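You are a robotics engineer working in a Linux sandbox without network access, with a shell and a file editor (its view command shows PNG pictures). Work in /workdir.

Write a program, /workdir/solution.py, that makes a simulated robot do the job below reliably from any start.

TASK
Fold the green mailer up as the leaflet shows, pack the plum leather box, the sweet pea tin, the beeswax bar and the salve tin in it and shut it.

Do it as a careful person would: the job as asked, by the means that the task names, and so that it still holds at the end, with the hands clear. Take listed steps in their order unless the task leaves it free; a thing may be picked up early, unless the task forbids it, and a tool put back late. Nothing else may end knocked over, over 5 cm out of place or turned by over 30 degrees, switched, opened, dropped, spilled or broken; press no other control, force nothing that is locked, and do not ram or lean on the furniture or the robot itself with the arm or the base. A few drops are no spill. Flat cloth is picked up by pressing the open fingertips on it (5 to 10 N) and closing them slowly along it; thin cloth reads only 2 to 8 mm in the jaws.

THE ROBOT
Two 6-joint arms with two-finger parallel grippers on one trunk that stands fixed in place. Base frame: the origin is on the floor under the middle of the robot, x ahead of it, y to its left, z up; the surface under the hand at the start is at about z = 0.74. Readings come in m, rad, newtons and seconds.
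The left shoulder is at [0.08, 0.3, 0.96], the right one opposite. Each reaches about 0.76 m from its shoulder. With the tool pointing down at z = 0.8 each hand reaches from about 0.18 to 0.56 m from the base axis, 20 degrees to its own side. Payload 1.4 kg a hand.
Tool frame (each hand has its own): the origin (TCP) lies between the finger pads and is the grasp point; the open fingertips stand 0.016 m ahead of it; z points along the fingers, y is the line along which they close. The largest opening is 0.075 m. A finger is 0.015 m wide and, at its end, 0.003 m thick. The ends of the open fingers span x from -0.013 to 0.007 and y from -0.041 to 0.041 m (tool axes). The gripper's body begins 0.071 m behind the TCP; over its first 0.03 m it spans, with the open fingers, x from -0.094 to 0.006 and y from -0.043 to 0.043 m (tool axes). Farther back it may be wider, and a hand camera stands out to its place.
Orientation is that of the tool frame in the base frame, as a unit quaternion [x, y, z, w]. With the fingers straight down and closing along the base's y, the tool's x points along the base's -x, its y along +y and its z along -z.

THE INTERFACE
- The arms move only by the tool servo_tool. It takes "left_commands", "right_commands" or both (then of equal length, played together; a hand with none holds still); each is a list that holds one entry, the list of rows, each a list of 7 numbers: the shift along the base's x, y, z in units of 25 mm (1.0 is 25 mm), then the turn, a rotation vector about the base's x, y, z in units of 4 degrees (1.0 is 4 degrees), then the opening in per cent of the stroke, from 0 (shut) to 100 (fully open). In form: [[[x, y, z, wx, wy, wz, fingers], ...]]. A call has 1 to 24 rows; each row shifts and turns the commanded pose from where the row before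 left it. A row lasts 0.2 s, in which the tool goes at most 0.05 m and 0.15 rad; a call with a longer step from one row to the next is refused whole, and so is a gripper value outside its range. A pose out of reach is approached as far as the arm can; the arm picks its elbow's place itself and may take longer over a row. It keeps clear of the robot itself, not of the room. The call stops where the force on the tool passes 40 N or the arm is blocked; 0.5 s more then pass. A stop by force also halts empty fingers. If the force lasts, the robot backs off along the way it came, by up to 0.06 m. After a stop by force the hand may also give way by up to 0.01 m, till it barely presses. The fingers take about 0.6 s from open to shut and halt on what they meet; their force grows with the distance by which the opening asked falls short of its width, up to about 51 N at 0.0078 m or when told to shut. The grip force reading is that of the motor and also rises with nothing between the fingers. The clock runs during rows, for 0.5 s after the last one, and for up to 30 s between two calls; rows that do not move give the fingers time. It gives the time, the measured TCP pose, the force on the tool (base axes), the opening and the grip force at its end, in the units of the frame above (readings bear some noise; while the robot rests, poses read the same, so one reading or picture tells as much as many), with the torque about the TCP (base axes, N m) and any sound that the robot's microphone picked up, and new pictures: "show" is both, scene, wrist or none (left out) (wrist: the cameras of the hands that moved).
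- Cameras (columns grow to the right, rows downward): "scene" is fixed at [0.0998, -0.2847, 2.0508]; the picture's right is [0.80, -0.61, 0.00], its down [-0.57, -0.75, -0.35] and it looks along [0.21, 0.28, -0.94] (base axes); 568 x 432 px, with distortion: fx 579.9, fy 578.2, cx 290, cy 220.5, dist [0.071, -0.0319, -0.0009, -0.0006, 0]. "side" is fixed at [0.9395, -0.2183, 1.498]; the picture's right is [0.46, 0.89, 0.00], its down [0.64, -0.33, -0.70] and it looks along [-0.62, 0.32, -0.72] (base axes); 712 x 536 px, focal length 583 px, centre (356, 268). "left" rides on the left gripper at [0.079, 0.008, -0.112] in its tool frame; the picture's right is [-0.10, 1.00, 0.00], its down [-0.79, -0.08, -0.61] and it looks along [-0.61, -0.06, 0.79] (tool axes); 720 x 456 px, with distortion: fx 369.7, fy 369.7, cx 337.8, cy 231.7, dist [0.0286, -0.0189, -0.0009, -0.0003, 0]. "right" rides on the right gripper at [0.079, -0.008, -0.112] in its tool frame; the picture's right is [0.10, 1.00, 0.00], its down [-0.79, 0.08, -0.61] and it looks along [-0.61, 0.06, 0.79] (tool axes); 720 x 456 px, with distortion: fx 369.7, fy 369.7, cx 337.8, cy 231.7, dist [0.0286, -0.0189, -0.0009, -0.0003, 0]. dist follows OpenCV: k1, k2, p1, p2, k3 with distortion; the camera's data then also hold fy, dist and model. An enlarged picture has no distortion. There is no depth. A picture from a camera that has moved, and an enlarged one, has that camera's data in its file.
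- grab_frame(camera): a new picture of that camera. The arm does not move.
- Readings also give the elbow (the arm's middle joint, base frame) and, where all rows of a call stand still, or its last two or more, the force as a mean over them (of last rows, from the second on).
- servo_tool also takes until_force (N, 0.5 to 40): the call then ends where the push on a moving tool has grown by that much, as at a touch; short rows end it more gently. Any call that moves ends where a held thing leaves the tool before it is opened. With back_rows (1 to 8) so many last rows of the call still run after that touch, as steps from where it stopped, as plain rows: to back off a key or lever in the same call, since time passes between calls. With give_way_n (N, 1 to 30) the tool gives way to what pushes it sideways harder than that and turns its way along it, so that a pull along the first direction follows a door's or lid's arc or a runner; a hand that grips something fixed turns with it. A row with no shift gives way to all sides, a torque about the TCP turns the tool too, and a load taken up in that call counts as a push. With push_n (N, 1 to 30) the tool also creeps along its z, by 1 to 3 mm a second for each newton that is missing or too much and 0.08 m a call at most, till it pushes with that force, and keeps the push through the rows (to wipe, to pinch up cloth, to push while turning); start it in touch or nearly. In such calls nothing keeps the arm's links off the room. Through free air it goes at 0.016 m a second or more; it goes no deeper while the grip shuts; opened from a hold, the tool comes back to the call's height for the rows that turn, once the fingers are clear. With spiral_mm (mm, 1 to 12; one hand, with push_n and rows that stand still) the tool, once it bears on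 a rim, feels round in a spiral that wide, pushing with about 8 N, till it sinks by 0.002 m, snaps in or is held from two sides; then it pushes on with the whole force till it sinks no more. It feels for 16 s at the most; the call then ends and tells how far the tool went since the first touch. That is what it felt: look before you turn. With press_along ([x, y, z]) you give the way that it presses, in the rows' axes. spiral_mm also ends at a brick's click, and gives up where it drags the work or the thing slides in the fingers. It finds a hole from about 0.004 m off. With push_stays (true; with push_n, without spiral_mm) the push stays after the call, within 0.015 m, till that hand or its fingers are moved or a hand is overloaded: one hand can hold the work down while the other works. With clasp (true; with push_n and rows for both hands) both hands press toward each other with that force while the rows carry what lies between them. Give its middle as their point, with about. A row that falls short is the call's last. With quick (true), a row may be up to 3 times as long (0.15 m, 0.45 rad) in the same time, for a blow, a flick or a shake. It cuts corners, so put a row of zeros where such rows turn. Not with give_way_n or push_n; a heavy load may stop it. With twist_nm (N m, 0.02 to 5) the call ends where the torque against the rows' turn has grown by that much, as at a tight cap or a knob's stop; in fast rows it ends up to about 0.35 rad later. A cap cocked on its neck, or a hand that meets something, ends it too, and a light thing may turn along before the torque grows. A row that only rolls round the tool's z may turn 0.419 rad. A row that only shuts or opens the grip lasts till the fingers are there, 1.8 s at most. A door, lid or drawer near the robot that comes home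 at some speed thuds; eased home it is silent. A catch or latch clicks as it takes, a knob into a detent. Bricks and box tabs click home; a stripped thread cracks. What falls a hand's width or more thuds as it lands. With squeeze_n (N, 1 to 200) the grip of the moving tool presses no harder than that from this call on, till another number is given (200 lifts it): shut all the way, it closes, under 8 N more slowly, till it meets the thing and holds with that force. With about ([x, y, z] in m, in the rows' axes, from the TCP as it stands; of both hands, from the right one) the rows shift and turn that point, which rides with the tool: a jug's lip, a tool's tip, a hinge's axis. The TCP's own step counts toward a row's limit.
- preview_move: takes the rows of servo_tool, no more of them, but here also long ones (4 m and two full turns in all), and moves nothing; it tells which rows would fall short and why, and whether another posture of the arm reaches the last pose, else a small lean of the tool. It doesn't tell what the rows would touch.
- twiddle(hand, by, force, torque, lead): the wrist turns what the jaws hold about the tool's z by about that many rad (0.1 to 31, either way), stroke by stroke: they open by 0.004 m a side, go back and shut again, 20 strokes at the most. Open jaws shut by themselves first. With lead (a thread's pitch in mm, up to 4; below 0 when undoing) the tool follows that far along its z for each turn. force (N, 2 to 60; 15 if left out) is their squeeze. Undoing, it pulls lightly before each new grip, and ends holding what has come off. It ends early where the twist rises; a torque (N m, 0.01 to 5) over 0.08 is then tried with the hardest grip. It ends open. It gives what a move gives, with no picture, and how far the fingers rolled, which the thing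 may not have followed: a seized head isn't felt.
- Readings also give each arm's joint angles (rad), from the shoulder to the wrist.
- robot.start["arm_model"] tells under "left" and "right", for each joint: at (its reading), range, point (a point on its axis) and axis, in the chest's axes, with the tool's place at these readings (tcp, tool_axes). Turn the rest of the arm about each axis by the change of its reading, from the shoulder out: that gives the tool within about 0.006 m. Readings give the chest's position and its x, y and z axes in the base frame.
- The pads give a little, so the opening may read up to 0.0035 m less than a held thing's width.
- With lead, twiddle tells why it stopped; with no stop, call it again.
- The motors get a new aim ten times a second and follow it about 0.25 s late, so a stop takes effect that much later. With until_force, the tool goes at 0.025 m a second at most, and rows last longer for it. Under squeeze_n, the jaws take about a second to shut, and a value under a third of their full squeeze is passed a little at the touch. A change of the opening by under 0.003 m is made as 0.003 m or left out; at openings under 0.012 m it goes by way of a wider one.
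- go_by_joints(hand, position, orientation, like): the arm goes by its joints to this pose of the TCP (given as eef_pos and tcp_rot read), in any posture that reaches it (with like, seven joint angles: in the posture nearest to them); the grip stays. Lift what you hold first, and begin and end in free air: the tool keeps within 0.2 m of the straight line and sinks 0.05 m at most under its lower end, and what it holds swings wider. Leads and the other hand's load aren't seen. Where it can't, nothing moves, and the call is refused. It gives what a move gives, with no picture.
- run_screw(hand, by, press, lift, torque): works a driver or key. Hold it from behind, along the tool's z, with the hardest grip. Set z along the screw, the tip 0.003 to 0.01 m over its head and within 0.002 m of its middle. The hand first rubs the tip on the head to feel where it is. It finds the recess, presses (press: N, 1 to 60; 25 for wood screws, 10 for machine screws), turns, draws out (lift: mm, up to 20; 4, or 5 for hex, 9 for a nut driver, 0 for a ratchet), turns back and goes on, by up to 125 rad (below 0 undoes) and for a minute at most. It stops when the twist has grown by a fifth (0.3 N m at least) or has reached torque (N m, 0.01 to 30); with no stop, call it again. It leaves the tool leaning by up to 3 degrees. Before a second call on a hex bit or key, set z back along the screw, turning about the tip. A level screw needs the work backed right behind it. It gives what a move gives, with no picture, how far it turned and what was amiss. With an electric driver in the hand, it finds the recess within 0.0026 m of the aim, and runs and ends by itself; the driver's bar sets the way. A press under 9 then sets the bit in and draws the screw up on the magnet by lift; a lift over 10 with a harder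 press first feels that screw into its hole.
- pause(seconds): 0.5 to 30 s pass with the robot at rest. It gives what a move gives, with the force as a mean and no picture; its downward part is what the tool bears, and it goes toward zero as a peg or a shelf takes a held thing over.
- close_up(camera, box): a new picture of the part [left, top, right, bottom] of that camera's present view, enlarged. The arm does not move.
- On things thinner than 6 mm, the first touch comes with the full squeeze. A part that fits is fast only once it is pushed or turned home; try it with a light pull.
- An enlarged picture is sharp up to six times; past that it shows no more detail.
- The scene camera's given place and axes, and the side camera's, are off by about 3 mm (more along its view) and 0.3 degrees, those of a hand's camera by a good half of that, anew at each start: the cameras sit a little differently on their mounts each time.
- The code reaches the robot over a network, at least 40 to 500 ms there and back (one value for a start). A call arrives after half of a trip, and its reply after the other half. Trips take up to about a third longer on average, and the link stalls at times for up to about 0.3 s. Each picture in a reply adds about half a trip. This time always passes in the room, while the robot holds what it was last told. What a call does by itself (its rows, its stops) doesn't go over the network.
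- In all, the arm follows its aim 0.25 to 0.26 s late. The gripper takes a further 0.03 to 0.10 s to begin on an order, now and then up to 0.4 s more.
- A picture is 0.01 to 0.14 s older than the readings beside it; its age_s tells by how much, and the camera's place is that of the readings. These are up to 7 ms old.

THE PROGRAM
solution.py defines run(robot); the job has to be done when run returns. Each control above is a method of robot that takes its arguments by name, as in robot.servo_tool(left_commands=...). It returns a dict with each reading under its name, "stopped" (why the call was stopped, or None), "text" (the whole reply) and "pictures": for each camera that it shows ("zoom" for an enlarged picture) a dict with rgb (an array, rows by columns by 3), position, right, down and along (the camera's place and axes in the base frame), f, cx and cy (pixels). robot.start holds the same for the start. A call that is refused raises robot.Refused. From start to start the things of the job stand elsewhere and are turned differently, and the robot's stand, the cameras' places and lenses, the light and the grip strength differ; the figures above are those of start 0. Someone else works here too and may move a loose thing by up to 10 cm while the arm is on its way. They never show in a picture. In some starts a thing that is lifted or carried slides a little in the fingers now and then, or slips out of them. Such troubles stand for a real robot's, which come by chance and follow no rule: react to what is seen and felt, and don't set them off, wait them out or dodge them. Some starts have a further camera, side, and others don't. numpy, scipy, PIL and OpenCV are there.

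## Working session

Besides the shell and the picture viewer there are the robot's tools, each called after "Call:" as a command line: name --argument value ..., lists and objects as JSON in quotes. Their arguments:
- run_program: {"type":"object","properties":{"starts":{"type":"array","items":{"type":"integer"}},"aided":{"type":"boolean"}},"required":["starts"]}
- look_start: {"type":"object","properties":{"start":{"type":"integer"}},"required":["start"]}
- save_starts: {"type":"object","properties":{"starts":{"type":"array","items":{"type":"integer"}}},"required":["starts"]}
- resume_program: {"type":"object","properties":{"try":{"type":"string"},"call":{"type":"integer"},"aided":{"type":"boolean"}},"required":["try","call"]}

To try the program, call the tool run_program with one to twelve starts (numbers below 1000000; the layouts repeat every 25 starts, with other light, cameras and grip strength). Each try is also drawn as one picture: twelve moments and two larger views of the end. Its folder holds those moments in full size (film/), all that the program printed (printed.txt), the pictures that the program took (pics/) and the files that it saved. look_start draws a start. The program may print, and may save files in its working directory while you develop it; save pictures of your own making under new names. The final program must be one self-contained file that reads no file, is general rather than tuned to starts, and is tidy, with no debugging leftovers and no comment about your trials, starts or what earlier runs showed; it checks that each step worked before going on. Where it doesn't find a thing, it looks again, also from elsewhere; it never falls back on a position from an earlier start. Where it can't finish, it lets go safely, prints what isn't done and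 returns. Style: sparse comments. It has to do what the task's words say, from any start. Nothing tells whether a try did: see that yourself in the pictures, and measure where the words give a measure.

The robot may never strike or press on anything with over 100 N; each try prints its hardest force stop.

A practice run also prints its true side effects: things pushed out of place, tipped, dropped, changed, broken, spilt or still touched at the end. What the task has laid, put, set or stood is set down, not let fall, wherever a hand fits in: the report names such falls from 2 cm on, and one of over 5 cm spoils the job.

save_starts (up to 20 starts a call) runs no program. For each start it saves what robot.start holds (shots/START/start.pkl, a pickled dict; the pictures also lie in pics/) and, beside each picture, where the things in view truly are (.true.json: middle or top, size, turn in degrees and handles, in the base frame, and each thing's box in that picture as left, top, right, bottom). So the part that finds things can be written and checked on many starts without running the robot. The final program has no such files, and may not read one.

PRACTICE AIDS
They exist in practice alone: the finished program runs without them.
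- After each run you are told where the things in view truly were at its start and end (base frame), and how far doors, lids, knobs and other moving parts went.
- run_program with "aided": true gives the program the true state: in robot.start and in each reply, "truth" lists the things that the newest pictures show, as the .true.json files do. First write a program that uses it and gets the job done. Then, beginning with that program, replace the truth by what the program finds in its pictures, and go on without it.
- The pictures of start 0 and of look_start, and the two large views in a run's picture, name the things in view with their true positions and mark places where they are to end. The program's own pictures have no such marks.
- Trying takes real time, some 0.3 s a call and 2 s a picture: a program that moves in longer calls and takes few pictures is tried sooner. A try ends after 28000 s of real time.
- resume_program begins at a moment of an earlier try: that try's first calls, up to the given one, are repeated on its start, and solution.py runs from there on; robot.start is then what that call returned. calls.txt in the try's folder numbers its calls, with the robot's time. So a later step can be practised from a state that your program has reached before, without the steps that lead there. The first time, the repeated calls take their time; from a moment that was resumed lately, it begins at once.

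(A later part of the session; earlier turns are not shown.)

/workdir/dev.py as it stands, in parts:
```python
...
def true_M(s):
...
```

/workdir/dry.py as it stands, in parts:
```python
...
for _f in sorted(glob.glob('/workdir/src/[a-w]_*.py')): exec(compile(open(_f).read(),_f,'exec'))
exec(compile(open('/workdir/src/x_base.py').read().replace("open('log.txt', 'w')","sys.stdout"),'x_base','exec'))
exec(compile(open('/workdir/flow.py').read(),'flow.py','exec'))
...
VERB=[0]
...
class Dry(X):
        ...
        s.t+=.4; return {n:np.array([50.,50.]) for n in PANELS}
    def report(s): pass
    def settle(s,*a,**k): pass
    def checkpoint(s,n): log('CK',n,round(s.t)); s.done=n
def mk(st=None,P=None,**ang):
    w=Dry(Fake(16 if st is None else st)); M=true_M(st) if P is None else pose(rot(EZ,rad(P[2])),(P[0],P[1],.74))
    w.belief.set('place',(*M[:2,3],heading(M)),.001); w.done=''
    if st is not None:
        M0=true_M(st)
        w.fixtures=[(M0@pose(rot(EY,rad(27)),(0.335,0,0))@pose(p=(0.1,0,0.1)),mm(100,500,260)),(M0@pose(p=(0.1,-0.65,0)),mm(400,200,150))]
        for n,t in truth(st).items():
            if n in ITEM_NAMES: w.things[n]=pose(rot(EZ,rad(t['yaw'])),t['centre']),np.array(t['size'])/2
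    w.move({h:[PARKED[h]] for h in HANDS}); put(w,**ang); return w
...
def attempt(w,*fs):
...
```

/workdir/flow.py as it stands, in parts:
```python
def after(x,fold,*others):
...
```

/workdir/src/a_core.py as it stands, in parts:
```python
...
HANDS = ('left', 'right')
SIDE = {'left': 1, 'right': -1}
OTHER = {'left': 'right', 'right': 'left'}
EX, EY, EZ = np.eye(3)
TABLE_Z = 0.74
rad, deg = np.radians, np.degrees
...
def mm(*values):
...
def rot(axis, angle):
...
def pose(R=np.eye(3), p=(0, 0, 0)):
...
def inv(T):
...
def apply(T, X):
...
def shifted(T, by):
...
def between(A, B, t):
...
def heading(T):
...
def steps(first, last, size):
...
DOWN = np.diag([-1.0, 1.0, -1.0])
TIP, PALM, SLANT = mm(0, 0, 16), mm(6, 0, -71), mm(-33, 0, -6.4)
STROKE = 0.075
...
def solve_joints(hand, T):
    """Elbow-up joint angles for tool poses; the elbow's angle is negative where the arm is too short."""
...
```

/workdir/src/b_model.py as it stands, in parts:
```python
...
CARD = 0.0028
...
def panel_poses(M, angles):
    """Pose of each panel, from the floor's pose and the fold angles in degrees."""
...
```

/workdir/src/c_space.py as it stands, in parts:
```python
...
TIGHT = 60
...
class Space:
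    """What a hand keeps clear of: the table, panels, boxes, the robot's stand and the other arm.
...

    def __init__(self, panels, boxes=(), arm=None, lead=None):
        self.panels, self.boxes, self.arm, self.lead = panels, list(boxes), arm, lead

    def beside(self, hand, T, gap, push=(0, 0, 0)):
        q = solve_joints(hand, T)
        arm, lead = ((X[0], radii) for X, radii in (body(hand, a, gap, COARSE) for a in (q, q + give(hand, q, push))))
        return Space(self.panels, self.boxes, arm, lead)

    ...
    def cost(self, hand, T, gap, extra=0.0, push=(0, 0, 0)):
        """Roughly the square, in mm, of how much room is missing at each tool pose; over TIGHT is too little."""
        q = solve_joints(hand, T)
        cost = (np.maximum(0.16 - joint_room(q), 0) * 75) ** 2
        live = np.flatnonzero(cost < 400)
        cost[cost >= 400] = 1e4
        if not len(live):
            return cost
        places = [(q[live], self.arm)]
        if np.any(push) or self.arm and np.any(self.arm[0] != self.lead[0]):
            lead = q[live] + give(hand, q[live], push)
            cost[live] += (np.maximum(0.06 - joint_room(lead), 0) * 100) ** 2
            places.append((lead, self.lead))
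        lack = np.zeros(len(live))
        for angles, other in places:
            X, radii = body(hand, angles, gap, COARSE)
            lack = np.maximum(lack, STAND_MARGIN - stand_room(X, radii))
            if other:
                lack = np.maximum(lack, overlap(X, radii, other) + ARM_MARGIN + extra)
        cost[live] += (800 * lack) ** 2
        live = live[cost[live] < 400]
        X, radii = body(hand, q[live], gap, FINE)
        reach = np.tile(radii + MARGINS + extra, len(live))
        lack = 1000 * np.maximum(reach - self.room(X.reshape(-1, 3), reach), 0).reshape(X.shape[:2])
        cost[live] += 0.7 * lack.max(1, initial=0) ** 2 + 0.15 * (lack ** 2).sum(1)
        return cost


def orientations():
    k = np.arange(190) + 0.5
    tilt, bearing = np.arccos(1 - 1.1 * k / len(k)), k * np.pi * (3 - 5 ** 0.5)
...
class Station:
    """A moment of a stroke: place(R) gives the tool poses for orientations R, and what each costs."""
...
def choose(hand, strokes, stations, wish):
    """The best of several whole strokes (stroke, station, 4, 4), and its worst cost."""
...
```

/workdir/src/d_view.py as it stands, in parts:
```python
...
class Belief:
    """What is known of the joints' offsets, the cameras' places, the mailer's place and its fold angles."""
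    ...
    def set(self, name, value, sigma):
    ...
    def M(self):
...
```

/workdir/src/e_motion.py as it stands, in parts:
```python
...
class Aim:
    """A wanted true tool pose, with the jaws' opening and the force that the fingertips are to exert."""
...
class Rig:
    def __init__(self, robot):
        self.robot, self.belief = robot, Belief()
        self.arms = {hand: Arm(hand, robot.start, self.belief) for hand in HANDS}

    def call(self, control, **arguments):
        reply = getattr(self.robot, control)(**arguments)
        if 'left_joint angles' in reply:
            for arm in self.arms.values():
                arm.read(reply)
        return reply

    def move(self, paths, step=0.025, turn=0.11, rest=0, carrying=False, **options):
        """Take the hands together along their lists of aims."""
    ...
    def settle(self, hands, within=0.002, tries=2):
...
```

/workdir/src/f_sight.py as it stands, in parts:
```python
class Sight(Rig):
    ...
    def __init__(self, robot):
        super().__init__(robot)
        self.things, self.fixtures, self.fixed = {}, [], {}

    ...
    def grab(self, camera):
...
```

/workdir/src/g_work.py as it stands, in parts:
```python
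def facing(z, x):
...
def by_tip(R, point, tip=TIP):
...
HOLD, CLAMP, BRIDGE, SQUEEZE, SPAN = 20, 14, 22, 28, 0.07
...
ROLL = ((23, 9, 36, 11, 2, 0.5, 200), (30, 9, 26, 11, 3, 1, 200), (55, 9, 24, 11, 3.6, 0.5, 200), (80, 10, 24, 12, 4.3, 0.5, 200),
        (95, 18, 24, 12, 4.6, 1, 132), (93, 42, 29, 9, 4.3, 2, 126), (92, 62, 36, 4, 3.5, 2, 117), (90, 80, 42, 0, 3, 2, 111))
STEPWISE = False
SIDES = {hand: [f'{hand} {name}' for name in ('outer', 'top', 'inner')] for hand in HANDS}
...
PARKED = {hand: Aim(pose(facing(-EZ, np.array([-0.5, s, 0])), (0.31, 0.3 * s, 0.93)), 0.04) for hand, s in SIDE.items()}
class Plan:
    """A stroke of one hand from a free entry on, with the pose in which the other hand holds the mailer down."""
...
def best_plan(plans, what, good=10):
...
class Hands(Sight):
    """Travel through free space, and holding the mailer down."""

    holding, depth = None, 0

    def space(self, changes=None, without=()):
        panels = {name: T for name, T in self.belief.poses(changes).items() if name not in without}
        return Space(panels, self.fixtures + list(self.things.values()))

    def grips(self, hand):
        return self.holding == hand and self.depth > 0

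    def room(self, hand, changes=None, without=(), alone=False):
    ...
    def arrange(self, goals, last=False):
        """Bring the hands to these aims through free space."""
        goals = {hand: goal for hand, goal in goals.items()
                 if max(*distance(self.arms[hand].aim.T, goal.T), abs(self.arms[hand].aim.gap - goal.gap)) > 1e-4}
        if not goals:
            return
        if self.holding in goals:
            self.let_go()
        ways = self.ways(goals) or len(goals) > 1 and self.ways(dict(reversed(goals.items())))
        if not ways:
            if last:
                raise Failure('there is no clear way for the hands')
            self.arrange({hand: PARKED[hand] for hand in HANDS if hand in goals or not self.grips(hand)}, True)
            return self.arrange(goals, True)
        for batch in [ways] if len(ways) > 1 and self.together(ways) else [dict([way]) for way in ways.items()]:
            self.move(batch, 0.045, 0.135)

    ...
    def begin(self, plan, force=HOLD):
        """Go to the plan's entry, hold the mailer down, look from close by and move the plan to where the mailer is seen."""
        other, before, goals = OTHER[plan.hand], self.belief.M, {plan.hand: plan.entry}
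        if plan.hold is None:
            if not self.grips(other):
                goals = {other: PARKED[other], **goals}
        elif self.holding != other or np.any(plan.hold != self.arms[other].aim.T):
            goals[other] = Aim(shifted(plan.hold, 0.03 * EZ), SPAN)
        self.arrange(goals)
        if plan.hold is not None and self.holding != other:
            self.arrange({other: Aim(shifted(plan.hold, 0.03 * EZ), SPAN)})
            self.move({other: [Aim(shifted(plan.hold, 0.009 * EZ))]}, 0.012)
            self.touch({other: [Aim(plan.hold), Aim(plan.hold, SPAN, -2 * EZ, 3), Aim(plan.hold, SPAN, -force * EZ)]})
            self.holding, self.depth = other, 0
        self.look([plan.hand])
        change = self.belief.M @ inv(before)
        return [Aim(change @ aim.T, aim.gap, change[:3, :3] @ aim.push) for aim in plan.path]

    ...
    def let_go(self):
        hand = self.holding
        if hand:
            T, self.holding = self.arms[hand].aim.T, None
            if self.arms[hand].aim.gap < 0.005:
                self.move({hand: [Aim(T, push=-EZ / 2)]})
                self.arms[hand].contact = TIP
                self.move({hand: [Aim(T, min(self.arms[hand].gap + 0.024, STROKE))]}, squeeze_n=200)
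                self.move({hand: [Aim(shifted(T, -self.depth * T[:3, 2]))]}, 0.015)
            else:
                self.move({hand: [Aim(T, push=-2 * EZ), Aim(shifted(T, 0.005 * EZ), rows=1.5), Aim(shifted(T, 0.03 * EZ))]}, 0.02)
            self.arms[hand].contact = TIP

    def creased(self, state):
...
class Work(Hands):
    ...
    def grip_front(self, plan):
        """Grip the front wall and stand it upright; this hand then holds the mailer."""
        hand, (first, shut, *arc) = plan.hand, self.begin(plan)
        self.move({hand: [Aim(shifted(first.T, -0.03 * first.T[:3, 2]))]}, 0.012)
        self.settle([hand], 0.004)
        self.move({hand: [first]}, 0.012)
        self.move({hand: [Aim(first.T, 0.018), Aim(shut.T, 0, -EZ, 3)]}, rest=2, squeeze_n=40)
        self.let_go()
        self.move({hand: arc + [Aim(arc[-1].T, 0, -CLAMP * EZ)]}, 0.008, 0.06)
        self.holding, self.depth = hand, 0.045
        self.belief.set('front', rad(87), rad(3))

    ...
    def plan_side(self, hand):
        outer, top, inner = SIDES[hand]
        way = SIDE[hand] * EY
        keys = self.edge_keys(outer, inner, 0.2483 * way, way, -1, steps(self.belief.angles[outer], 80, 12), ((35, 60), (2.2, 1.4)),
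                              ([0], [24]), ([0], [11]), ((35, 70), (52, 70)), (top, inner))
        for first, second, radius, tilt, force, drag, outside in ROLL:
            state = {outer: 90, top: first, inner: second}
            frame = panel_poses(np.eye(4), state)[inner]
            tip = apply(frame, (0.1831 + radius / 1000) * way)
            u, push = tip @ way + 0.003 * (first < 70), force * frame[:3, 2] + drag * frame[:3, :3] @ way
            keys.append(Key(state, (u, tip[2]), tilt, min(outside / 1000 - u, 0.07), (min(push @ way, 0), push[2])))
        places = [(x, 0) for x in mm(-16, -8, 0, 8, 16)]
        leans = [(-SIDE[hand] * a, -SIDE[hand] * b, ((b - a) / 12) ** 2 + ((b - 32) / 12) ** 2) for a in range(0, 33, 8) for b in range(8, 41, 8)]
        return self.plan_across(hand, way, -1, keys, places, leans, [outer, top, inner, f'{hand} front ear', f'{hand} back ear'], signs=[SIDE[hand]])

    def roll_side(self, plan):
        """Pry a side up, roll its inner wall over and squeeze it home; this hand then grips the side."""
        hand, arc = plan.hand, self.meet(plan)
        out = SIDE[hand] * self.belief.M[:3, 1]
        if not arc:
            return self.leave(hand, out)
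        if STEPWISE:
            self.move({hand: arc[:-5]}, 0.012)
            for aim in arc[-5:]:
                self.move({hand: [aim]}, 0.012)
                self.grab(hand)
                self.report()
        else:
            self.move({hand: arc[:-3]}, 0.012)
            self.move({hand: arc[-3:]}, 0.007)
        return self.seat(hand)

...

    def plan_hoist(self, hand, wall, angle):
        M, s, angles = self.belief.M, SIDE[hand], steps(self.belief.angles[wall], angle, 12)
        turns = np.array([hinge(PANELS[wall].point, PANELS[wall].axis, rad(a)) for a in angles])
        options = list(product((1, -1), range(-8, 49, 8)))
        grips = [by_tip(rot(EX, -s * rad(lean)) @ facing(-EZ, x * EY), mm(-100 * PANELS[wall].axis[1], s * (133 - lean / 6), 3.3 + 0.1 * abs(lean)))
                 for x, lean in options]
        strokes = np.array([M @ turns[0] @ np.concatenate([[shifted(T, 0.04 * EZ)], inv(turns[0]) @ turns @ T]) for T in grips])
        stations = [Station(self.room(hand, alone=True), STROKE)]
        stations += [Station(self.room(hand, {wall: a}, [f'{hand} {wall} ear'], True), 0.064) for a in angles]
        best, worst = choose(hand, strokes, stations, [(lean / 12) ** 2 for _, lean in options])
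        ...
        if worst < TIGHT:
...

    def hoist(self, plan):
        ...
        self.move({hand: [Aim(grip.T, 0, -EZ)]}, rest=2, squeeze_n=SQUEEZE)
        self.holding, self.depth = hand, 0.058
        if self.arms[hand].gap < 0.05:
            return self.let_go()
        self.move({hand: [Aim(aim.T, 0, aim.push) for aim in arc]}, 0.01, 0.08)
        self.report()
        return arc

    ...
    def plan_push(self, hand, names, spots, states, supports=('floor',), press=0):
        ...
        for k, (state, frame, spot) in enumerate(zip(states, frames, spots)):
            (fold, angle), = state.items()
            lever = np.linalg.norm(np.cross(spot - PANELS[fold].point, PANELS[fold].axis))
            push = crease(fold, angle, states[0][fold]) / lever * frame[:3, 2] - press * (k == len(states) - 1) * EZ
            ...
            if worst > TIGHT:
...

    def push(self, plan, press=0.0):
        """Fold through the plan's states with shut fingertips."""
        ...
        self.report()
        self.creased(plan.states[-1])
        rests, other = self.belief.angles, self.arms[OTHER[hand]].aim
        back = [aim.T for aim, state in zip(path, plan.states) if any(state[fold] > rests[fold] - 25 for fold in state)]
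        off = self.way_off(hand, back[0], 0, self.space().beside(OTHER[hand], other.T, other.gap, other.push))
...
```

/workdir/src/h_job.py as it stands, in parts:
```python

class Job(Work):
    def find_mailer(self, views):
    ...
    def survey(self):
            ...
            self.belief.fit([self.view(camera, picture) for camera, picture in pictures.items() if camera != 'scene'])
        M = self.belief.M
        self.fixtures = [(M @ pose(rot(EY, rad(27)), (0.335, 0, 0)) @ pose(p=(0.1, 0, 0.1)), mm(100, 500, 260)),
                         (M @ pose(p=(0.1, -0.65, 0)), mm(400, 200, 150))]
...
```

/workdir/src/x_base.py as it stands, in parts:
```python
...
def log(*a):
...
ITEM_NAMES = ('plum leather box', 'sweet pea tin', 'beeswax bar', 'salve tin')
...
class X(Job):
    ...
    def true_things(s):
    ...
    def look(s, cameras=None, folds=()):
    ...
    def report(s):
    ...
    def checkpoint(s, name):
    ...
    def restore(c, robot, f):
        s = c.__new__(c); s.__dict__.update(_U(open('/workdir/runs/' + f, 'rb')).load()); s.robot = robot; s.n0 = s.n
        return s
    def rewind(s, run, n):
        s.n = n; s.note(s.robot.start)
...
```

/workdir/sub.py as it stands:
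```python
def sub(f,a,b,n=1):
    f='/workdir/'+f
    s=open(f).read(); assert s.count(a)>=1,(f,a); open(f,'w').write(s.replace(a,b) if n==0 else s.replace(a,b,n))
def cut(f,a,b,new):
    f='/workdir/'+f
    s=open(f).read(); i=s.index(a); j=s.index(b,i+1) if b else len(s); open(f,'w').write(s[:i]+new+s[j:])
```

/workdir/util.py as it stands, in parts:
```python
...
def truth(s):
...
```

```bash
cd /workdir; cp -r src old/src_038; cp flow.py old/flow_038.py; cat > /tmp/e1.py <<'E'
from sub import *
# loads in the space
sub('src/c_space.py',"""    def __init__(self, panels, boxes=(), arm=None, lead=None):
        self.panels, self.boxes, self.arm, self.lead = panels, list(boxes), arm, lead
""","""    def __init__(self, panels, boxes, cargo, arm=None, lead=None):
        self.panels, self.boxes, self.cargo, self.arm, self.lead = panels, boxes, cargo, arm, lead
""")
sub('src/c_space.py',"return Space(self.panels, self.boxes, arm, lead)","return Space(self.panels, self.boxes, self.cargo, arm, lead)")
sub('src/c_space.py',"""        cost[live] += 0.7 * lack.max(1, initial=0) ** 2 + 0.15 * (lack ** 2).sum(1)
""","""        cost[live] += 0.7 * lack.max(1, initial=0) ** 2 + 0.15 * (lack ** 2).sum(1)
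        if hand in self.cargo and len(live):
            X = self.cargo[hand] @ T[live, :3, :3].transpose(0, 2, 1) + T[live, None, :3, 3]
            room = self.room(X.reshape(-1, 3), 0.014 + extra).reshape(X.shape[:2]).min(1)
            cost[live] += (1000 * np.maximum(0.014 + extra - room, 0)) ** 2
""")
sub('src/e_motion.py',"""        self.robot, self.belief = robot, Belief()
""","""        self.robot, self.belief, self.clicks = robot, Belief(), 0
""")
sub('src/e_motion.py',"""        if 'left_joint angles' in reply:""","""        self.clicks += ''.join(re.findall('heard:.*', reply['text'])).count('click')
        if 'left_joint angles' in reply:""")
sub('src/f_sight.py',"self.things, self.fixtures, self.fixed = {}, [], {}","self.things, self.cargo, self.fixtures, self.fixed = {}, {}, [], {}")
g='src/g_work.py'
sub(g,"    holding, depth = None, 0\n","    holding, firm, way_out = None, False, None\n")
sub(g,"""        return Space(panels, self.fixtures + list(self.things.values()))""","""        return Space(panels, self.fixtures + [box for name, box in self.things.items() if name not in without], self.cargo)""")
sub(g,"return self.holding == hand and self.depth > 0","""return self.holding == hand and self.firm

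    def hold(self, hand, way_out, firm=True):
        self.let_go()
        self.holding, self.way_out, self.firm = hand, way_out, firm""")
sub(g,"            self.holding, self.depth = other, 0\n","            self.hold(other, 0.03 * EZ, False)\n")
sub(g,"shifted(T, -self.depth * T[:3, 2]))]}, 0.015)","shifted(T, self.way_out))]}, 0.018)")
sub(g,"Aim(shifted(T, 0.03 * EZ))]}, 0.02)","Aim(shifted(T, self.way_out))]}, 0.02)")
sub(g,"        self.holding, self.depth = hand, 0.045\n","        self.hold(hand, -0.045 * arc[-1].T[:3, 2])\n")
sub(g,"        self.let_go()\n        self.holding, self.depth = hand, 0.03\n","        self.hold(hand, 0.03 * EZ)\n")
sub(g,"""        self.holding, self.depth = hand, 0.058
""","""        self.hold(hand, -0.058 * grip.T[:3, 2])
""")
sub(g,"""        self.move({hand: [Aim(aim.T, 0, aim.push) for aim in arc]}, 0.01, 0.08)
""","""        self.move({hand: [Aim(aim.T, 0, aim.push) for aim in arc]}, 0.01, 0.08)
        self.way_out = -0.058 * arc[-1].T[:3, 2]
""")
sub(g,"(92, 62, 36, 4, 3.5, 2, 117), (90, 80, 42, 0, 3, 2, 111))","(92, 62, 38, 4, 3.5, 2, 118), (90, 77, 46, 0, 3, 2, 115),\n        (90, 84, 49, 0, 1, 1, 114))")
sub(g,"""        places = [(x, 0) for x in mm(-16, -8, 0, 8, 16)]
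        leans = [(-SIDE[hand] * a, -SIDE[hand] * b, ((b - a) / 12) ** 2 + ((b - 32) / 12) ** 2) for a in range(0, 33, 8) for b in range(8, 41, 8)]
""","""        places = [(-SIDE[hand] * x, ((x - 0.012) / 0.008) ** 2) for x in mm(4, 12, 20)]
        leans = [(-SIDE[hand] * a, -SIDE[hand] * b, ((b - a) / 12) ** 2 + ((b - 42) / 3) ** 2) for a in range(0, 33, 8) for b in (39, 42, 45)]
""")
cut(g,"        if STEPWISE:\n            self.move({hand: arc[:-5]}","    def plan_hoist",'''        self.move({hand: arc[:-4]}, 0.012)
        self.report()
        self.move({hand: arc[-4:]}, 0.007)
        self.report()
        return self.seat(hand)

    def pinch(self, hand, squeeze):
        """Shut the jaws on a side wall; returns the pose into which the wall has drawn them."""
        arm, across = self.arms[hand], self.belief.M[:3, 1]
        self.move({hand: [Aim(arm.aim.T, 0)]}, rest=2, squeeze_n=squeeze)
        return shifted(arm.aim.T, across * ((arm.T - arm.aim.T)[:3, 3] @ across))

    def seat(self, hand):
        """Pinch a rolled side shut and press its tabs home with the palm; this hand then grips the side."""
        arm, clicks = self.arms[hand], self.clicks
        for squeeze, force in ((40, 24), (50, 30)):
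            T = self.pinch(hand, squeeze)
            self.report()
            low = shifted(T, (TABLE_Z + 0.075 - apply(T, PALM)[2]) * EZ)
            arm.contact = PALM
            self.move({hand: [Aim(T, 0, rows=2), Aim(low, 0, -10 * EZ, 4), Aim(low, 0, -force * EZ, 5)]}, 0.004, rest=2, squeeze_n=6)
            self.report()
            if self.clicks >= clicks + 2:
                break
            self.move({hand: [Aim(low, 0, -2 * EZ), Aim(T, 0, rows=2)]})
        self.move({hand: [Aim(low, 0, -CLAMP * EZ, 3)]}, squeeze_n=30)
        self.hold(hand, 0.075 * EZ)
        for name in SIDES[hand]:
            self.belief.set(name, rad(90), rad(1))
        return self.clicks > clicks

    def plan_astride(self, hand, height, leans, places):
        """The open jaws lowered over a folded side wall."""
        options = list(product(leans, places))
        poses = self.belief.M @ np.array([by_tip(rot(EY, -rad(lean)) @ DOWN, mm(x, SIDE[hand] * 104.5, height)) for lean, x in options])
        strokes = np.stack([pose(p=(92 - height) / 1000 * EZ) @ poses, poses, poses], 1)
        stations = [Station(self.room(hand), 0.036), Station(self.room(hand, None, SIDES[hand]), 0.036),
                    Station(self.space(None, SIDES[hand]), 0.01, -CLAMP * EZ)]
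        best, worst = choose(hand, strokes, stations, [leans.index(lean) + places.index(x) for lean, x in options])
        log('   astride', hand, round(worst), options[best])
        if worst < TIGHT:
            return Plan(worst, hand, Aim(strokes[best, 0], 0.036), [Aim(poses[best], 0.036)])

    def lower_astride(self, plan):
        hand, (aim,) = plan.hand, self.begin(plan)
        self.move({hand: [Aim(shifted(aim.T, (plan.entry.T - plan.path[0].T)[:3, 3] - 0.01 * EZ), rows=2), aim]}, 0.012)

    def grip_side(self, hand):
        """Hold the box by a side wall."""
        if self.holding != hand:
            self.lower_astride(best_plan([self.plan_astride(hand, 42, (42, 34, 50, 26), (-12, -24, 0))], 'side wall'))
            T = self.pinch(hand, 35)
            self.move({hand: [Aim(T, 0, -CLAMP * EZ, 3)]})
            self.hold(hand, 0.05 * EZ)

''')
sub(g,"            (fold, angle), = state.items()\n","            fold, angle = next(iter(state.items()))\n")
sub(g,"        self.creased(plan.states[-1])\n","        fold = next(iter(plan.states[-1]))\n        self.creased({fold: plan.states[-1][fold]})\n")
sub(g,"if any(state[fold] > rests[fold] - 25 for fold in state)]","if state[fold] > rests[fold] - 25]")
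open('/workdir/src/h_lid.py','w').write('''

# Shutting: angles of the lid and the tuck, the tool's lean toward the robot, the front finger's place on the tuck.
SHUT = ((12, 78, -5, 32), (28, 75, -8, 33), (44, 72, -6, 35), (52, 80, 0, 38), (54, 100, 14, 40), (56, 120, 22, 40), (69, 118, 30, 38))
PRESS = ((71, 14), (80, 8), (90, 4))
LID_END = 0.2635


class Lid(Work):
    """The strokes that fold the tuck and the wings and shut the lid."""

    def plan_tuck(self, hand, angle):
        s, now = SIDE[hand], self.belief.angles
        states = [{'tuck': a, 'lid': now['lid'] + 4 * (a > now['tuck'])} for a in steps(now['tuck'], angle, 15)]
        frames = np.array([self.belief.poses(state)['tuck'] for state in states])
        options, strokes = list(product(range(20, 91, 10), (1, -1), (24, 32), (45, 62))), []
        for slant, sign, along, across in options:
            z = -np.cos(rad(slant)) * EX - s * np.sin(rad(slant)) * EY
            path = frames @ by_tip(facing(z, sign * np.cross(EZ, z)), LID_END * EX + mm(along, s * across, 1.4))
            strokes.append([shifted(path[0], -0.06 * path[0][:3, 2]), *path[[0, *range(len(path))]]])
        stations = [Station(self.room(hand), 0.044), Station(self.room(hand, None, ['tuck']), 0.044)]
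        stations += [Station(self.room(hand, state, ['tuck']), 0.004) for state in states]
        best, worst = choose(hand, np.array(strokes), stations, [((slant - 50) / 20) ** 2 for slant, *_ in options])
        log('   tuck', hand, round(worst), options[best])
        if worst < TIGHT:
            entry, _, *path = strokes[best]
            plan = Plan(worst, hand, Aim(entry, 0.044), [Aim(T, 0) for T in path])
            plan.states = states
            return plan

    def fold_tuck(self, plan):
        """Pinch the tuck and turn it."""
        hand, (grip, *arc) = plan.hand, self.begin(plan)
        self.move({hand: [Aim(shifted(grip.T, -0.045 * grip.T[:3, 2]), rows=2), Aim(grip.T)]}, 0.015)
        self.move({hand: [Aim(grip.T, 0.015), Aim(grip.T, 0, rows=3)]}, rest=1, squeeze_n=40)
        self.move({hand: arc}, 0.012, 0.11, rest=1)
        self.report()
        self.creased({'tuck': plan.states[-1]['tuck'] - 5})
        back = [aim for aim, state in zip(arc, plan.states[1:]) if state['tuck'] > self.belief.angles['tuck'] - 7][::-1]
        T = back[-1].T
        self.move({hand: back + [Aim(T, 0.03, rows=4), Aim(shifted(T, -0.06 * T[:3, 2]))]}, 0.018, 0.13, squeeze_n=200)

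    def plan_wing(self, hand, angle, along, out):
        wing, lid = f'{hand} wing', self.belief.angles['lid']
        angles = steps(self.belief.angles[wing] - 1, angle, 15)
        states = [{wing: a, 'lid': lid + 8 * np.cos(rad(a)) * min((a - angles[0]) / 20, 1)} for a in angles]
        return self.plan_push(hand, (wing,), mm(134.2 + along, SIDE[hand] * (96 + out), 0), states)

    def plan_shut(self, hand):
        """One finger leads the lid down while the other bends the tuck in behind the front wall."""
        s, now = SIDE[hand], self.belief.angles
        keys = [key for key in SHUT if key[0] > now['lid'] + 5 or key[0] > 50]
        keys.insert(0, (now['lid'], now['tuck'], *keys[0][2:]))
        moments = []
        for lid, tuck, lean, along in keys:
            state, across = {'lid': lid, 'tuck': tuck}, rot(EY, -rad(lean)) @ EX
            frames = panel_poses(np.eye(4), {**now, **state})
            tip, normal = apply(frames['tuck'], (LID_END + along / 1000) * EX), frames['lid'][:3, 2]
            gap = (frames['lid'][:3, 3] - tip) @ normal / (across @ normal)
            gap = min(gap + 0.001 * np.interp(lid, (12, 50), (30, 0)), 0.073)
            moments.append((state, tip + gap / 2 * across, across, gap, (np.interp(tuck, (80, 120), (0, 1.2)), 0, -2.2)))
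        state, middle, across, gap, _ = moments[0]
        moments.insert(0, (state, middle + 0.045 * EZ, across, gap, (0, 0, 0)))
        for lid, lean in PRESS:
            state, across = {'lid': lid, 'tuck': 172 - 0.91 * lid}, rot(EY, -rad(lean)) @ EX
            tip = apply(panel_poses(np.eye(4), {**now, **state})['lid'], (LID_END - 0.042) * EX)
            moments.append((state, tip - 0.035 * across, across, 0.07, (0, 0, -2.5)))
        options, strokes = list(product((0, 20, 40, 58), (0, 8, 16, 24), (1, -1))), []
        for y, roll, sign in options:
            strokes.append([self.belief.M @ by_tip(rot(across, -s * rad(roll)) @ facing(np.cross(EY, across), sign * EY), middle + mm(0, s * y, 0),
                                                   TIP + (0.006 * s * sign * min(roll / 8, 1), 0, 0)) for _, middle, across, _, _ in moments])
        stations = [Station(self.room(hand, state, alone=True), gap, self.belief.M[:3, :3] @ push) for state, _, _, gap, push in moments]
        best, worst = choose(hand, np.array(strokes), stations, [(y / 25) ** 2 + (roll / 8) ** 2 for y, roll, _ in options])
        log('   shut', hand, round(worst), options[best], [round(1000 * station.gap) for station in stations])
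        if worst < TIGHT:
            entry, *path = (Aim(T, station.gap, station.push) for T, station in zip(strokes[best], stations))
            return Plan(worst + (options[best][0] / 25) ** 2, hand, entry, path)

    def shut(self, plan):
        hand, path = plan.hand, self.begin(plan)
        self.move({hand: [Aim(shifted(path[0].T, 0.012 * EZ), path[0].gap)]}, 0.012)
        if STEPWISE:
            for aim in path:
                self.move({hand: [aim]}, 0.008, 0.06)
                self.grab(hand)
                self.report()
        else:
            self.move({hand: path}, 0.008, 0.06)
        T = path[-1].T
        self.move({hand: [Aim(T, push=-12 * EZ, rows=4)]}, rest=2)
        self.report()
        self.move({hand: [Aim(T, push=-2 * EZ, rows=2), Aim(shifted(T, 0.02 * EZ), rows=4), Aim(shifted(T, 0.07 * EZ))]}, 0.012)
''')
open('/workdir/src/i_pack.py','w').write('''

class Item:
    """Size in mm, the place in the box, and the turns of the hand against the item's length with which it is put there."""

    def __init__(self, size, place, turns, round=False):
        self.half, self.place, self.turns, self.round = mm(*size) / 2, place, turns, round


ITEMS = {
    'plum leather box': Item((70, 45, 18), (0, -63, 0), (0, 180)),
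    'beeswax bar': Item((70, 30, 17), (0, 69, 0), (0, 180)),
    'salve tin': Item((48, 48, 18), (30, 6, 0), range(0, 360, 15), True),
    'sweet pea tin': Item((60, 42, 17), (-26, 6, 90), (90, 270))}
LATTICE = np.array(list(product(steps(-1, 1, 0.7), (-1, 0, 1), (-1, 1))))
CARRY = 12


class Packer(Lid):
    """Picking the items up and setting them down."""

    def grasps(self, item, turns, rolls):
        """Tool poses in the item's frame, the widths between the jaws, and their drawbacks."""
        options = list(product(turns, range(0, 51, 5), rolls))
        poses = [by_tip(rot(EZ, rad(turn + roll)) @ rot(EY, -rad(lean)) @ DOWN, (0.0035 - item.half[2]) * EZ + 0.007 * np.cos(rad(lean)) * EZ
                        + 0.006 * np.sin(rad(lean)) * EZ, mm(0, 0, 9)) for turn, lean, roll in options]
        widths = [2 * item.half[int(turn % 180 == 0 or item.round)] for turn, _, _ in options]
        return np.array(poses), np.array(widths), np.array([(lean / 30) ** 2 + (roll / 6) ** 2 for _, lean, roll in options])

    def plan_carry(self, hand, name, targets, turns, rolls=(0,)):
        """The best grasp with which an item gets to one of the targets: pairs of a pose and its drawback."""
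        item, here = ITEMS[name], self.things[name][0]
        grasps, widths, wish = self.grasps(item, turns, rolls)
        space, picks = self.room(hand, None, [name], True), here @ grasps
        for T in (picks, picks @ pose(p=-0.06 * EZ), pose(p=0.05 * EZ) @ picks):
            wish = wish + space.cost(hand, T, min(widths.max() + 0.022, STROKE))
        best = None
        for k in np.argsort(wish)[:24]:
            if wish[k] < min(TIGHT, best.cost if best else np.inf):
                places, total = np.array([T @ grasps[k] for T, _ in targets]), wish[k] + np.array([dislike for _, dislike in targets])
                above = pose(p=0.095 * EZ - 0.03 * places[:, :3, 2] * (1, 1, 0)) @ places
                total += sum(space.cost(hand, T, widths[k] + 0.008) for T in (places, above))
                total += np.abs(solve_joints(hand, above) - solve_joints(hand, picks[k])).max(1)
                if total.min() < (best.cost if best else TIGHT):
                    n, gap = total.argmin(), min(widths[k] + 0.022, STROKE)
                    best = Plan(total[n], hand, Aim(picks[k] @ pose(p=-0.06 * EZ), gap), [above[n], places[n]])
                    best.grasp, best.width = grasps[k], widths[k]
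        log('   carry', hand, name, best and (round(best.cost), (inv(self.belief.M) @ best.path[1])[:3, 2].round(2)))
        return best

    def plan_pack(self, hand, name):
        item, targets = ITEMS[name], []
        x, y, yaw = item.place
        for turn, swing, pitch, tilt in product(item.turns, (0, -7, 7), (0, -9, 9), (0, 5, 10) if abs(y) > 30 else (0,)):
            R = rot(EX, np.sign(y) * rad(tilt)) @ rot(EY, rad(pitch)) @ rot(EZ, rad(yaw + swing * (not item.round) + turn - item.turns[0]))
            targets.append((self.belief.M @ pose(R, mm(x, y, 0) + (CARD + np.abs(R[2]) @ item.half) * EZ),
                            (swing / 3) ** 2 + (pitch / 3) ** 2 + (tilt / 6) ** 2))
        return self.plan_carry(hand, name, targets, item.turns)

    def plan_fetch(self, hand, name):
        """A way to bring an item that lies awkwardly to a free spot beside the box."""
        item, space, targets = ITEMS[name], self.space(None, [name]), []
        for x, y, turn in product(mm(-40, 10, 60), mm(200, 250, 300), range(0, 360, 30)):
            T = self.home @ pose(rot(EZ, rad(turn)), (x, SIDE[hand] * y, item.half[2]))
            if space.room(np.array([T[:3, 3] + 0.06 * EZ]), 0.1)[0] > 0.068:
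                targets.append((T, (np.linalg.norm(T[:2, 3] - (0.4, 0.27 * SIDE[hand])) / 0.04) ** 2))
        turns = item.turns if item.round else range(0, 360, 90 if item.half[0] < 0.032 else 180)
        return targets and self.plan_carry(hand, name, targets, turns, (0,) if item.round else (0, -12, 12))

    def carry(self, plan, name):
        hand, arm, item, before = plan.hand, self.arms[plan.hand], ITEMS[name], self.belief.M
        self.arrange({OTHER[hand]: PARKED[OTHER[hand]], hand: plan.entry})
        self.grab(hand)
        self.true_things()
        T = self.things[name][0] @ plan.grasp
        self.move({hand: [Aim(T @ pose(p=-0.028 * EZ))]}, 0.012)
        self.settle([hand], 0.003)
        self.move({hand: [Aim(T)]}, 0.008)
        self.move({hand: [Aim(T, 0)]}, rest=1, squeeze_n=CARRY)
        del self.things[name]
        self.move({hand: [Aim(shifted(T, 0.01 * EZ), rows=2), Aim(shifted(T, 0.05 * EZ))]}, 0.015, carrying=True)
        self.cargo[hand] = apply(inv(plan.grasp), LATTICE * item.half)
        self.arrange({hand: Aim(plan.path[0], 0)})
        del self.cargo[hand]
        self.look([hand])
        above, place = (self.belief.M @ inv(before) @ T for T in plan.path)
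        self.move({hand: [Aim(between(above, place, 0.1), rows=2), Aim(between(above, place, 0.72))]}, 0.012, carrying=True)
        self.settle([hand], 0.0025)
        self.move({hand: [Aim(shifted(place, 0.004 * EZ)), Aim(place, push=-1.5 * EZ, rows=2)]}, 0.006)
        self.move({hand: [Aim(place, plan.width + 0.008, rows=3), Aim(place, rows=1), Aim(between(above, place, 0.7), rows=3), Aim(above)]}, 0.018, squeeze_n=200)
        T = place @ inv(plan.grasp)
        self.things[name] = pose(rot(EZ, heading(T)), T[:3, 3]), item.half
''')
import os; os.rename('/workdir/src/h_job.py','/workdir/src/k_job.py')
sub('src/k_job.py','class Job(Work)','class Job(Packer)')
sub('src/k_job.py','        M = self.belief.M\n        self.fixtures','        M = self.home = self.belief.M\n        self.fixtures')
sub('src/g_work.py','            self.move(batch, 0.045, 0.135)','            self.move(batch, 0.045, 0.135, carrying=bool(self.cargo))')
sub('src/x_base.py',"s.robot = robot; s.n0 = s.n\n","s.robot = robot; s.n0 = s.n\n        for k, v in dict(cargo={}, clicks=0, home=s.M).items(): s.__dict__.setdefault(k, v)\n")
sub('dry.py',"    if st is not None:\n        M0=true_M(st)","    w.home=M\n    if st is not None:\n        M0=w.home=true_M(st)")
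sub('dry.py',"    def report(s): pass","    def report(s): pass\n    def grab(s,c): pass")
E
python3 /tmp/e1.py && cat >> flow.py <<'E'
def s_pack(x,names=None):
    x.let_go()
    for n in names or ITEMS:
        for k in range(2):
            x.true_things()
            H=sorted(HANDS,key=lambda h:-SIDE[h]*x.things[n][0][1,3])[:1]
            p=x.plan_pack(H[0],n)
            x.carry(p or best_plan([x.plan_fetch(H[0],n)],n),n); x.look(); x.checkpoint(n.split()[0]+('' if p else 'fetch'))
            if n in x.true: t=x.true[n]; log('      item',n,(apply(inv(x.M),t['centre'])*1000).round(1),round(t['yaw']-deg(heading(x.M))),t.get('tilt'))
            if p: break
def s_tuck(x,angle=118):
    h=OTHER[x.holding]
    x.fold_tuck(best_plan([x.plan_tuck(h,angle)],'tuck')); after(x,'tuck','lid'); x.checkpoint('tuck')
def s_wing(x,angle=165):
    h=OTHER[x.holding]
    x.push(best_plan((x.plan_wing(h,angle,*v) for v in ((42,37),(52,40))),'wing',25)); after(x,h+' wing','lid'); x.checkpoint(h+'wing')
def s_shut(x):
    global STEPWISE
    x.let_go(); STEPWISE=x.stepwise
    x.shut(best_plan([x.plan_shut(h) for h in HANDS],'lid',0)); STEPWISE=False
    x.belief.set('lid',rad(80),rad(15)); x.belief.set('tuck',rad(95),rad(10)); after(x,'lid'); x.checkpoint('shut')
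def s_lid(x,h='left'):
    x.grip_side(h); s_tuck(x); s_wing(x); x.grip_side(OTHER[h]); s_wing(x); s_shut(x)
E
cat > t9.py <<'E'
from dry import *
BOX=dict(front=87,back=87,Lfe=90,Rfe=90,Lbe=90,Rbe=90,Louter=90,Router=90,Ltop=90,Rtop=90,Linner=90,Rinner=90)
VERB[0]=1
w=mk(22,(.407,-.008,-2),**BOX)
t=time.time()
print(attempt(w,s_pack),time.time()-t)
print(attempt(w,s_lid),time.time()-t)
E
python3 t9.py
```

```text
wall clock 02:53:24
   carry right plum leather box None
   carry right plum leather box None
FAIL after : no hand can get at the plum leather box 0.11066532135009766
   astride left 0 (34, -12)
   tuck right 419 (70, 1, 32, 62)
FAIL after : no hand can get at the tuck 0.2307124137878418
```

```bash
cd /workdir; python3 -c "
from dry import *
for s in range(25):
    M=true_M(s); T=truth(s)
    print(s,' | '.join(f\"{n[:14]} {(apply(inv(M),t['centre'])*1000).round().astype(int).tolist()} {(np.array(t['size'])*1000).round().astype(int).tolist()}\" for n,t in T.items() if n not in ITEM_NAMES and not n.startswith('green') and 'centre' in t and 'leaflet' not in n))
print([ (n,t) for n,t in truth(22).items() if not n.startswith('green')])
"; python3 mont.py 3 1700 shots/22/pics/000_scene.png shots/13/pics/000_scene.png shots/17/pics/000_scene.png shots/4/pics/000_scene.png shots/10/pics/000_scene.png shots/6/pics/000_scene.png
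```

```text
0 
1 
2 
3 
4 
5 
6 
7 
8 
9 
10 
11 
12 
13 
14 
15 
16 
17 follower disc [-8, -541, 13] [80, 80, 26] | pusher block [36, -451, 20] [40, 40, 40]
18 
19 
20 
21 
22 
23 
24 
[('plum leather box', {'name': 'plum leather box', 'centre': [0.399, -0.413, 0.749], 'size': [0.07, 0.045, 0.018], 'yaw': -32.0, 'tilt': 0, 'foot_top_z': [0.74, 0.758]}), ('sweet pea tin', {'name': 'sweet pea tin', 'centre': [0.583, 0.227, 0.748], 'size': [0.06, 0.042, 0.017], 'yaw': -30.0, 'tilt': 0, 'foot_top_z': [0.74, 0.757], 'box': [403, 263, 447, 308]}), ('beeswax bar', {'name': 'beeswax bar', 'centre': [0.361, 0.309, 0.748], 'size': [0.07, 0.03, 0.017], 'yaw': 30.0, 'tilt': 0, 'foot_top_z': [0.74, 0.757], 'box': [521, 64, 583, 154]}), ('salve tin', {'name': 'salve tin', 'centre': [0.517, -0.389, 0.749], 'size': [0.048, 0.048, 0.018], 'yaw': -178.0, 'tilt': 0, 'foot_top_z': [0.74, 0.758]})]
```

View /workdir/pics/a.png

```text
read_image /workdir/pics/a.png failed: ret.returncode=1, ret.stderr=b'convert: the picture is 5100x2584 pixels; each side may be at most 4096\n'
```

```bash
cd /workdir; python3 mont.py 3 568 shots/22/pics/000_scene.png shots/13/pics/000_scene.png shots/17/pics/000_scene.png shots/4/pics/000_scene.png shots/10/pics/000_scene.png shots/6/pics/000_scene.png
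```

```text
(no output)
```

View /workdir/pics/a.png

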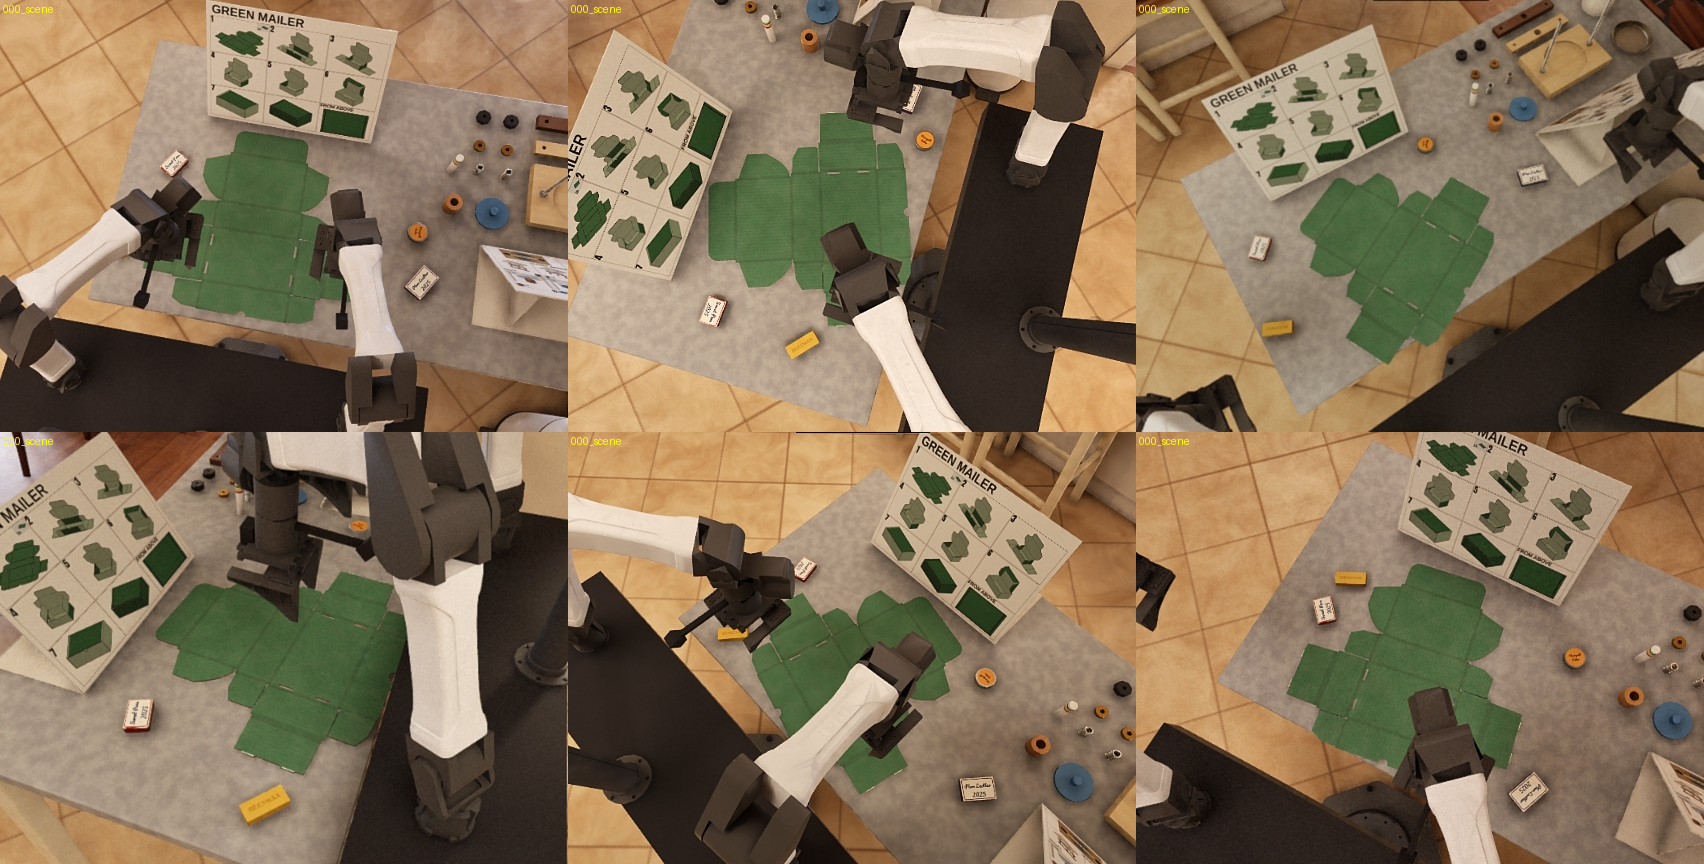

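```bash
cd /workdir; cat > /tmp/e2.py <<'E'
from sub import *
sub('src/f_sight.py',"self.things, self.cargo, self.fixtures, self.fixed = {}, {}, [], {}","self.things, self.cargo, self.fixed, self.home = {}, {}, {}, None")
sub('src/g_work.py',"""        return Space(panels, self.fixtures + [""","""        return Space(panels, self.fences() + [""")
sub('src/g_work.py',"""    def space(self, changes=None, without=()):""",'''    def fences(self):
        """Boxes round the leaflet and the neighbouring workplace; an item that lies there shows that they end sooner."""
        for T, _ in self.things.values():
            x, y, _ = apply(inv(self.home), T[:3, 3])
            if x > 0.26 and abs(y) > 0.12:
                self.bounds[int(y > 0)] = min(self.bounds[int(y > 0)], abs(y) - 0.07)
            self.bounds[2] = max(self.bounds[2], 0.075 - y)
        right, left, far = self.bounds
        return [(self.home @ pose(rot(EY, rad(27)), (0.335, 0, 0)) @ pose(p=(0.1, (left - right) / 2, 0.1)), np.array([0.1, (left + right) / 2, 0.26])),
                (self.home @ pose(p=(0.1, -0.2 - far, 0)), mm(400, 200, 150))]

    def space(self, changes=None, without=()):''')
sub('src/f_sight.py',"self.home = {}, {}, {}, None","self.home = {}, {}, {}, None\n        self.bounds = mm(280, 280, 440)")
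cut('src/k_job.py',"        M = self.home = self.belief.M","        for arm in self.arms.values():","        self.home = self.belief.M\n")
sub('src/x_base.py',"home=s.M)","home=s.M, bounds=mm(280, 280, 440))")
cut('dry.py',"        w.fixtures=","        for n,t in","")
E
python3 /tmp/e2.py; cat > t9.py <<'E'
from dry import *
BOX=dict(front=87,back=87,Lfe=90,Rfe=90,Lbe=90,Rbe=90,Louter=90,Router=90,Ltop=90,Rtop=90,Linner=90,Rinner=90)
VERB[0]=1
w=mk(22,(.407,-.008,-2),**BOX)
t=time.time()
print(attempt(w,s_pack),time.time()-t)
w.grip_side('left')
ims=[]
for h in ['right']:
  s=SIDE[h]
  for slant in range(20,111,15):
    for sign in (1,-1):
        z = -np.cos(rad(slant)) * EX - s * np.sin(rad(slant)) * EY
        G=by_tip(facing(z, sign * np.cross(EZ, z)), LID_END * EX + mm(28, s * 55, 1.4))
        A=(0,20,40,60,80,100,118)
        print(slant,sign,[int(w.room(h,{'tuck':a,'lid':4},['tuck']).cost(h,(w.belief.poses({'tuck':a,'lid':4})['tuck']@G)[None],.004)[0]) for a in A],[deg(solve_joints(h,w.belief.poses({'tuck':a})['tuck']@G)).round().astype(int).tolist() for a in (0,118)])
E
python3 t9.py
```

```text
wall clock 02:54:40
   carry right plum leather box (10, array([ 0.5 , -0.21, -0.84]))
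CK plum 26
   carry left beeswax bar (8, array([ 0.42,  0.16, -0.89]))
CK beeswax 49
   carry right salve tin None
   carry right salve tin (1, array([ 0.07,  0.05, -1.  ]))
CK salvefetch 70
   carry right salve tin None
   carry right salve tin (0, array([ 0.,  0., -1.]))
CK salvefetch 89
   carry left sweet pea tin None
   carry left sweet pea tin (2, array([ 0.,  0., -1.]))
CK sweetfetch 111
   carry left sweet pea tin (2, array([ 0.26, -0.  , -0.97]))
CK sweet 132
ok 4.773081064224243
   astride left 0 (34, -12)
20 1 [36, 0, 0, 1, 0, 10000, 10000] [[26, 60, -61, 174, 71, -60], [44, 66, 131, -132, 112, -109]]
20 -1 [8, 17, 3, 0, 0, 10000, 10000] [[17, 41, 55, 81, 70, 110], [29, 63, 139, -136, 98, 77]]
35 1 [0, 0, 0, 0, 0, 10000, 10000] [[21, 43, 48, 77, 57, -62], [36, 64, 138, -132, 90, -105]]
35 -1 [0, 0, 0, 0, 0, 10000, 10000] [[12, 36, 71, 67, 56, 108], [19, 58, 139, -129, 75, 81]]
50 1 [0, 0, 0, 0, 0, 10000, 10000] [[16, 35, 67, 61, 42, -63], [27, 60, 141, -129, 67, -103]]
50 -1 [0, 0, 0, 0, 0, 10000, 10000] [[9, 34, 82, 53, 41, 107], [13, 53, 136, -119, 53, 82]]
65 1 [0, 0, 0, 0, 0, 10000, 10000] [[12, 30, 82, 43, 28, -59], [18, 55, 140, -121, 44, -102]]
65 -1 [34, 76, 83, 35, 17, 672, 10000] [[7, 35, 93, 37, 26, 111], [8, 50, 128, -106, 35, 82]]
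80 1 [0, 0, 0, 0, 0, 10000, 10000] [[8, 28, 99, 9, 14, -42], [12, 50, 136, -107, 23, -105]]
80 -1 [10000, 501, 409, 350, 350, 372, 629] [[6, 37, 106, -1, 13, 132], [7, 48, 119, -90, 18, 78]]
95 1 [10000, 10000, 10000, 10000, 228, 192, 10000] [[7, 43, 112, -94, 10, 32], [8, 39, 128, -55, 6, -136]]
95 -1 [10000, 10000, 10000, 10000, 712, 786, 812] [[8, 58, 111, -105, 11, -151], [7, 42, 105, -33, 5, 41]]
110 1 [10000, 10000, 10000, 10000, 10000, 10000, 646] [[7, 61, 100, -136, 22, 67], [7, 58, 73, 97, 13, 107]]
110 -1 [10000, 10000, 10000, 10000, 10000, 10000, 10000] [[11, 75, 95, -136, 24, -123], [9, 83, -61, 199, 11, -65]]
```

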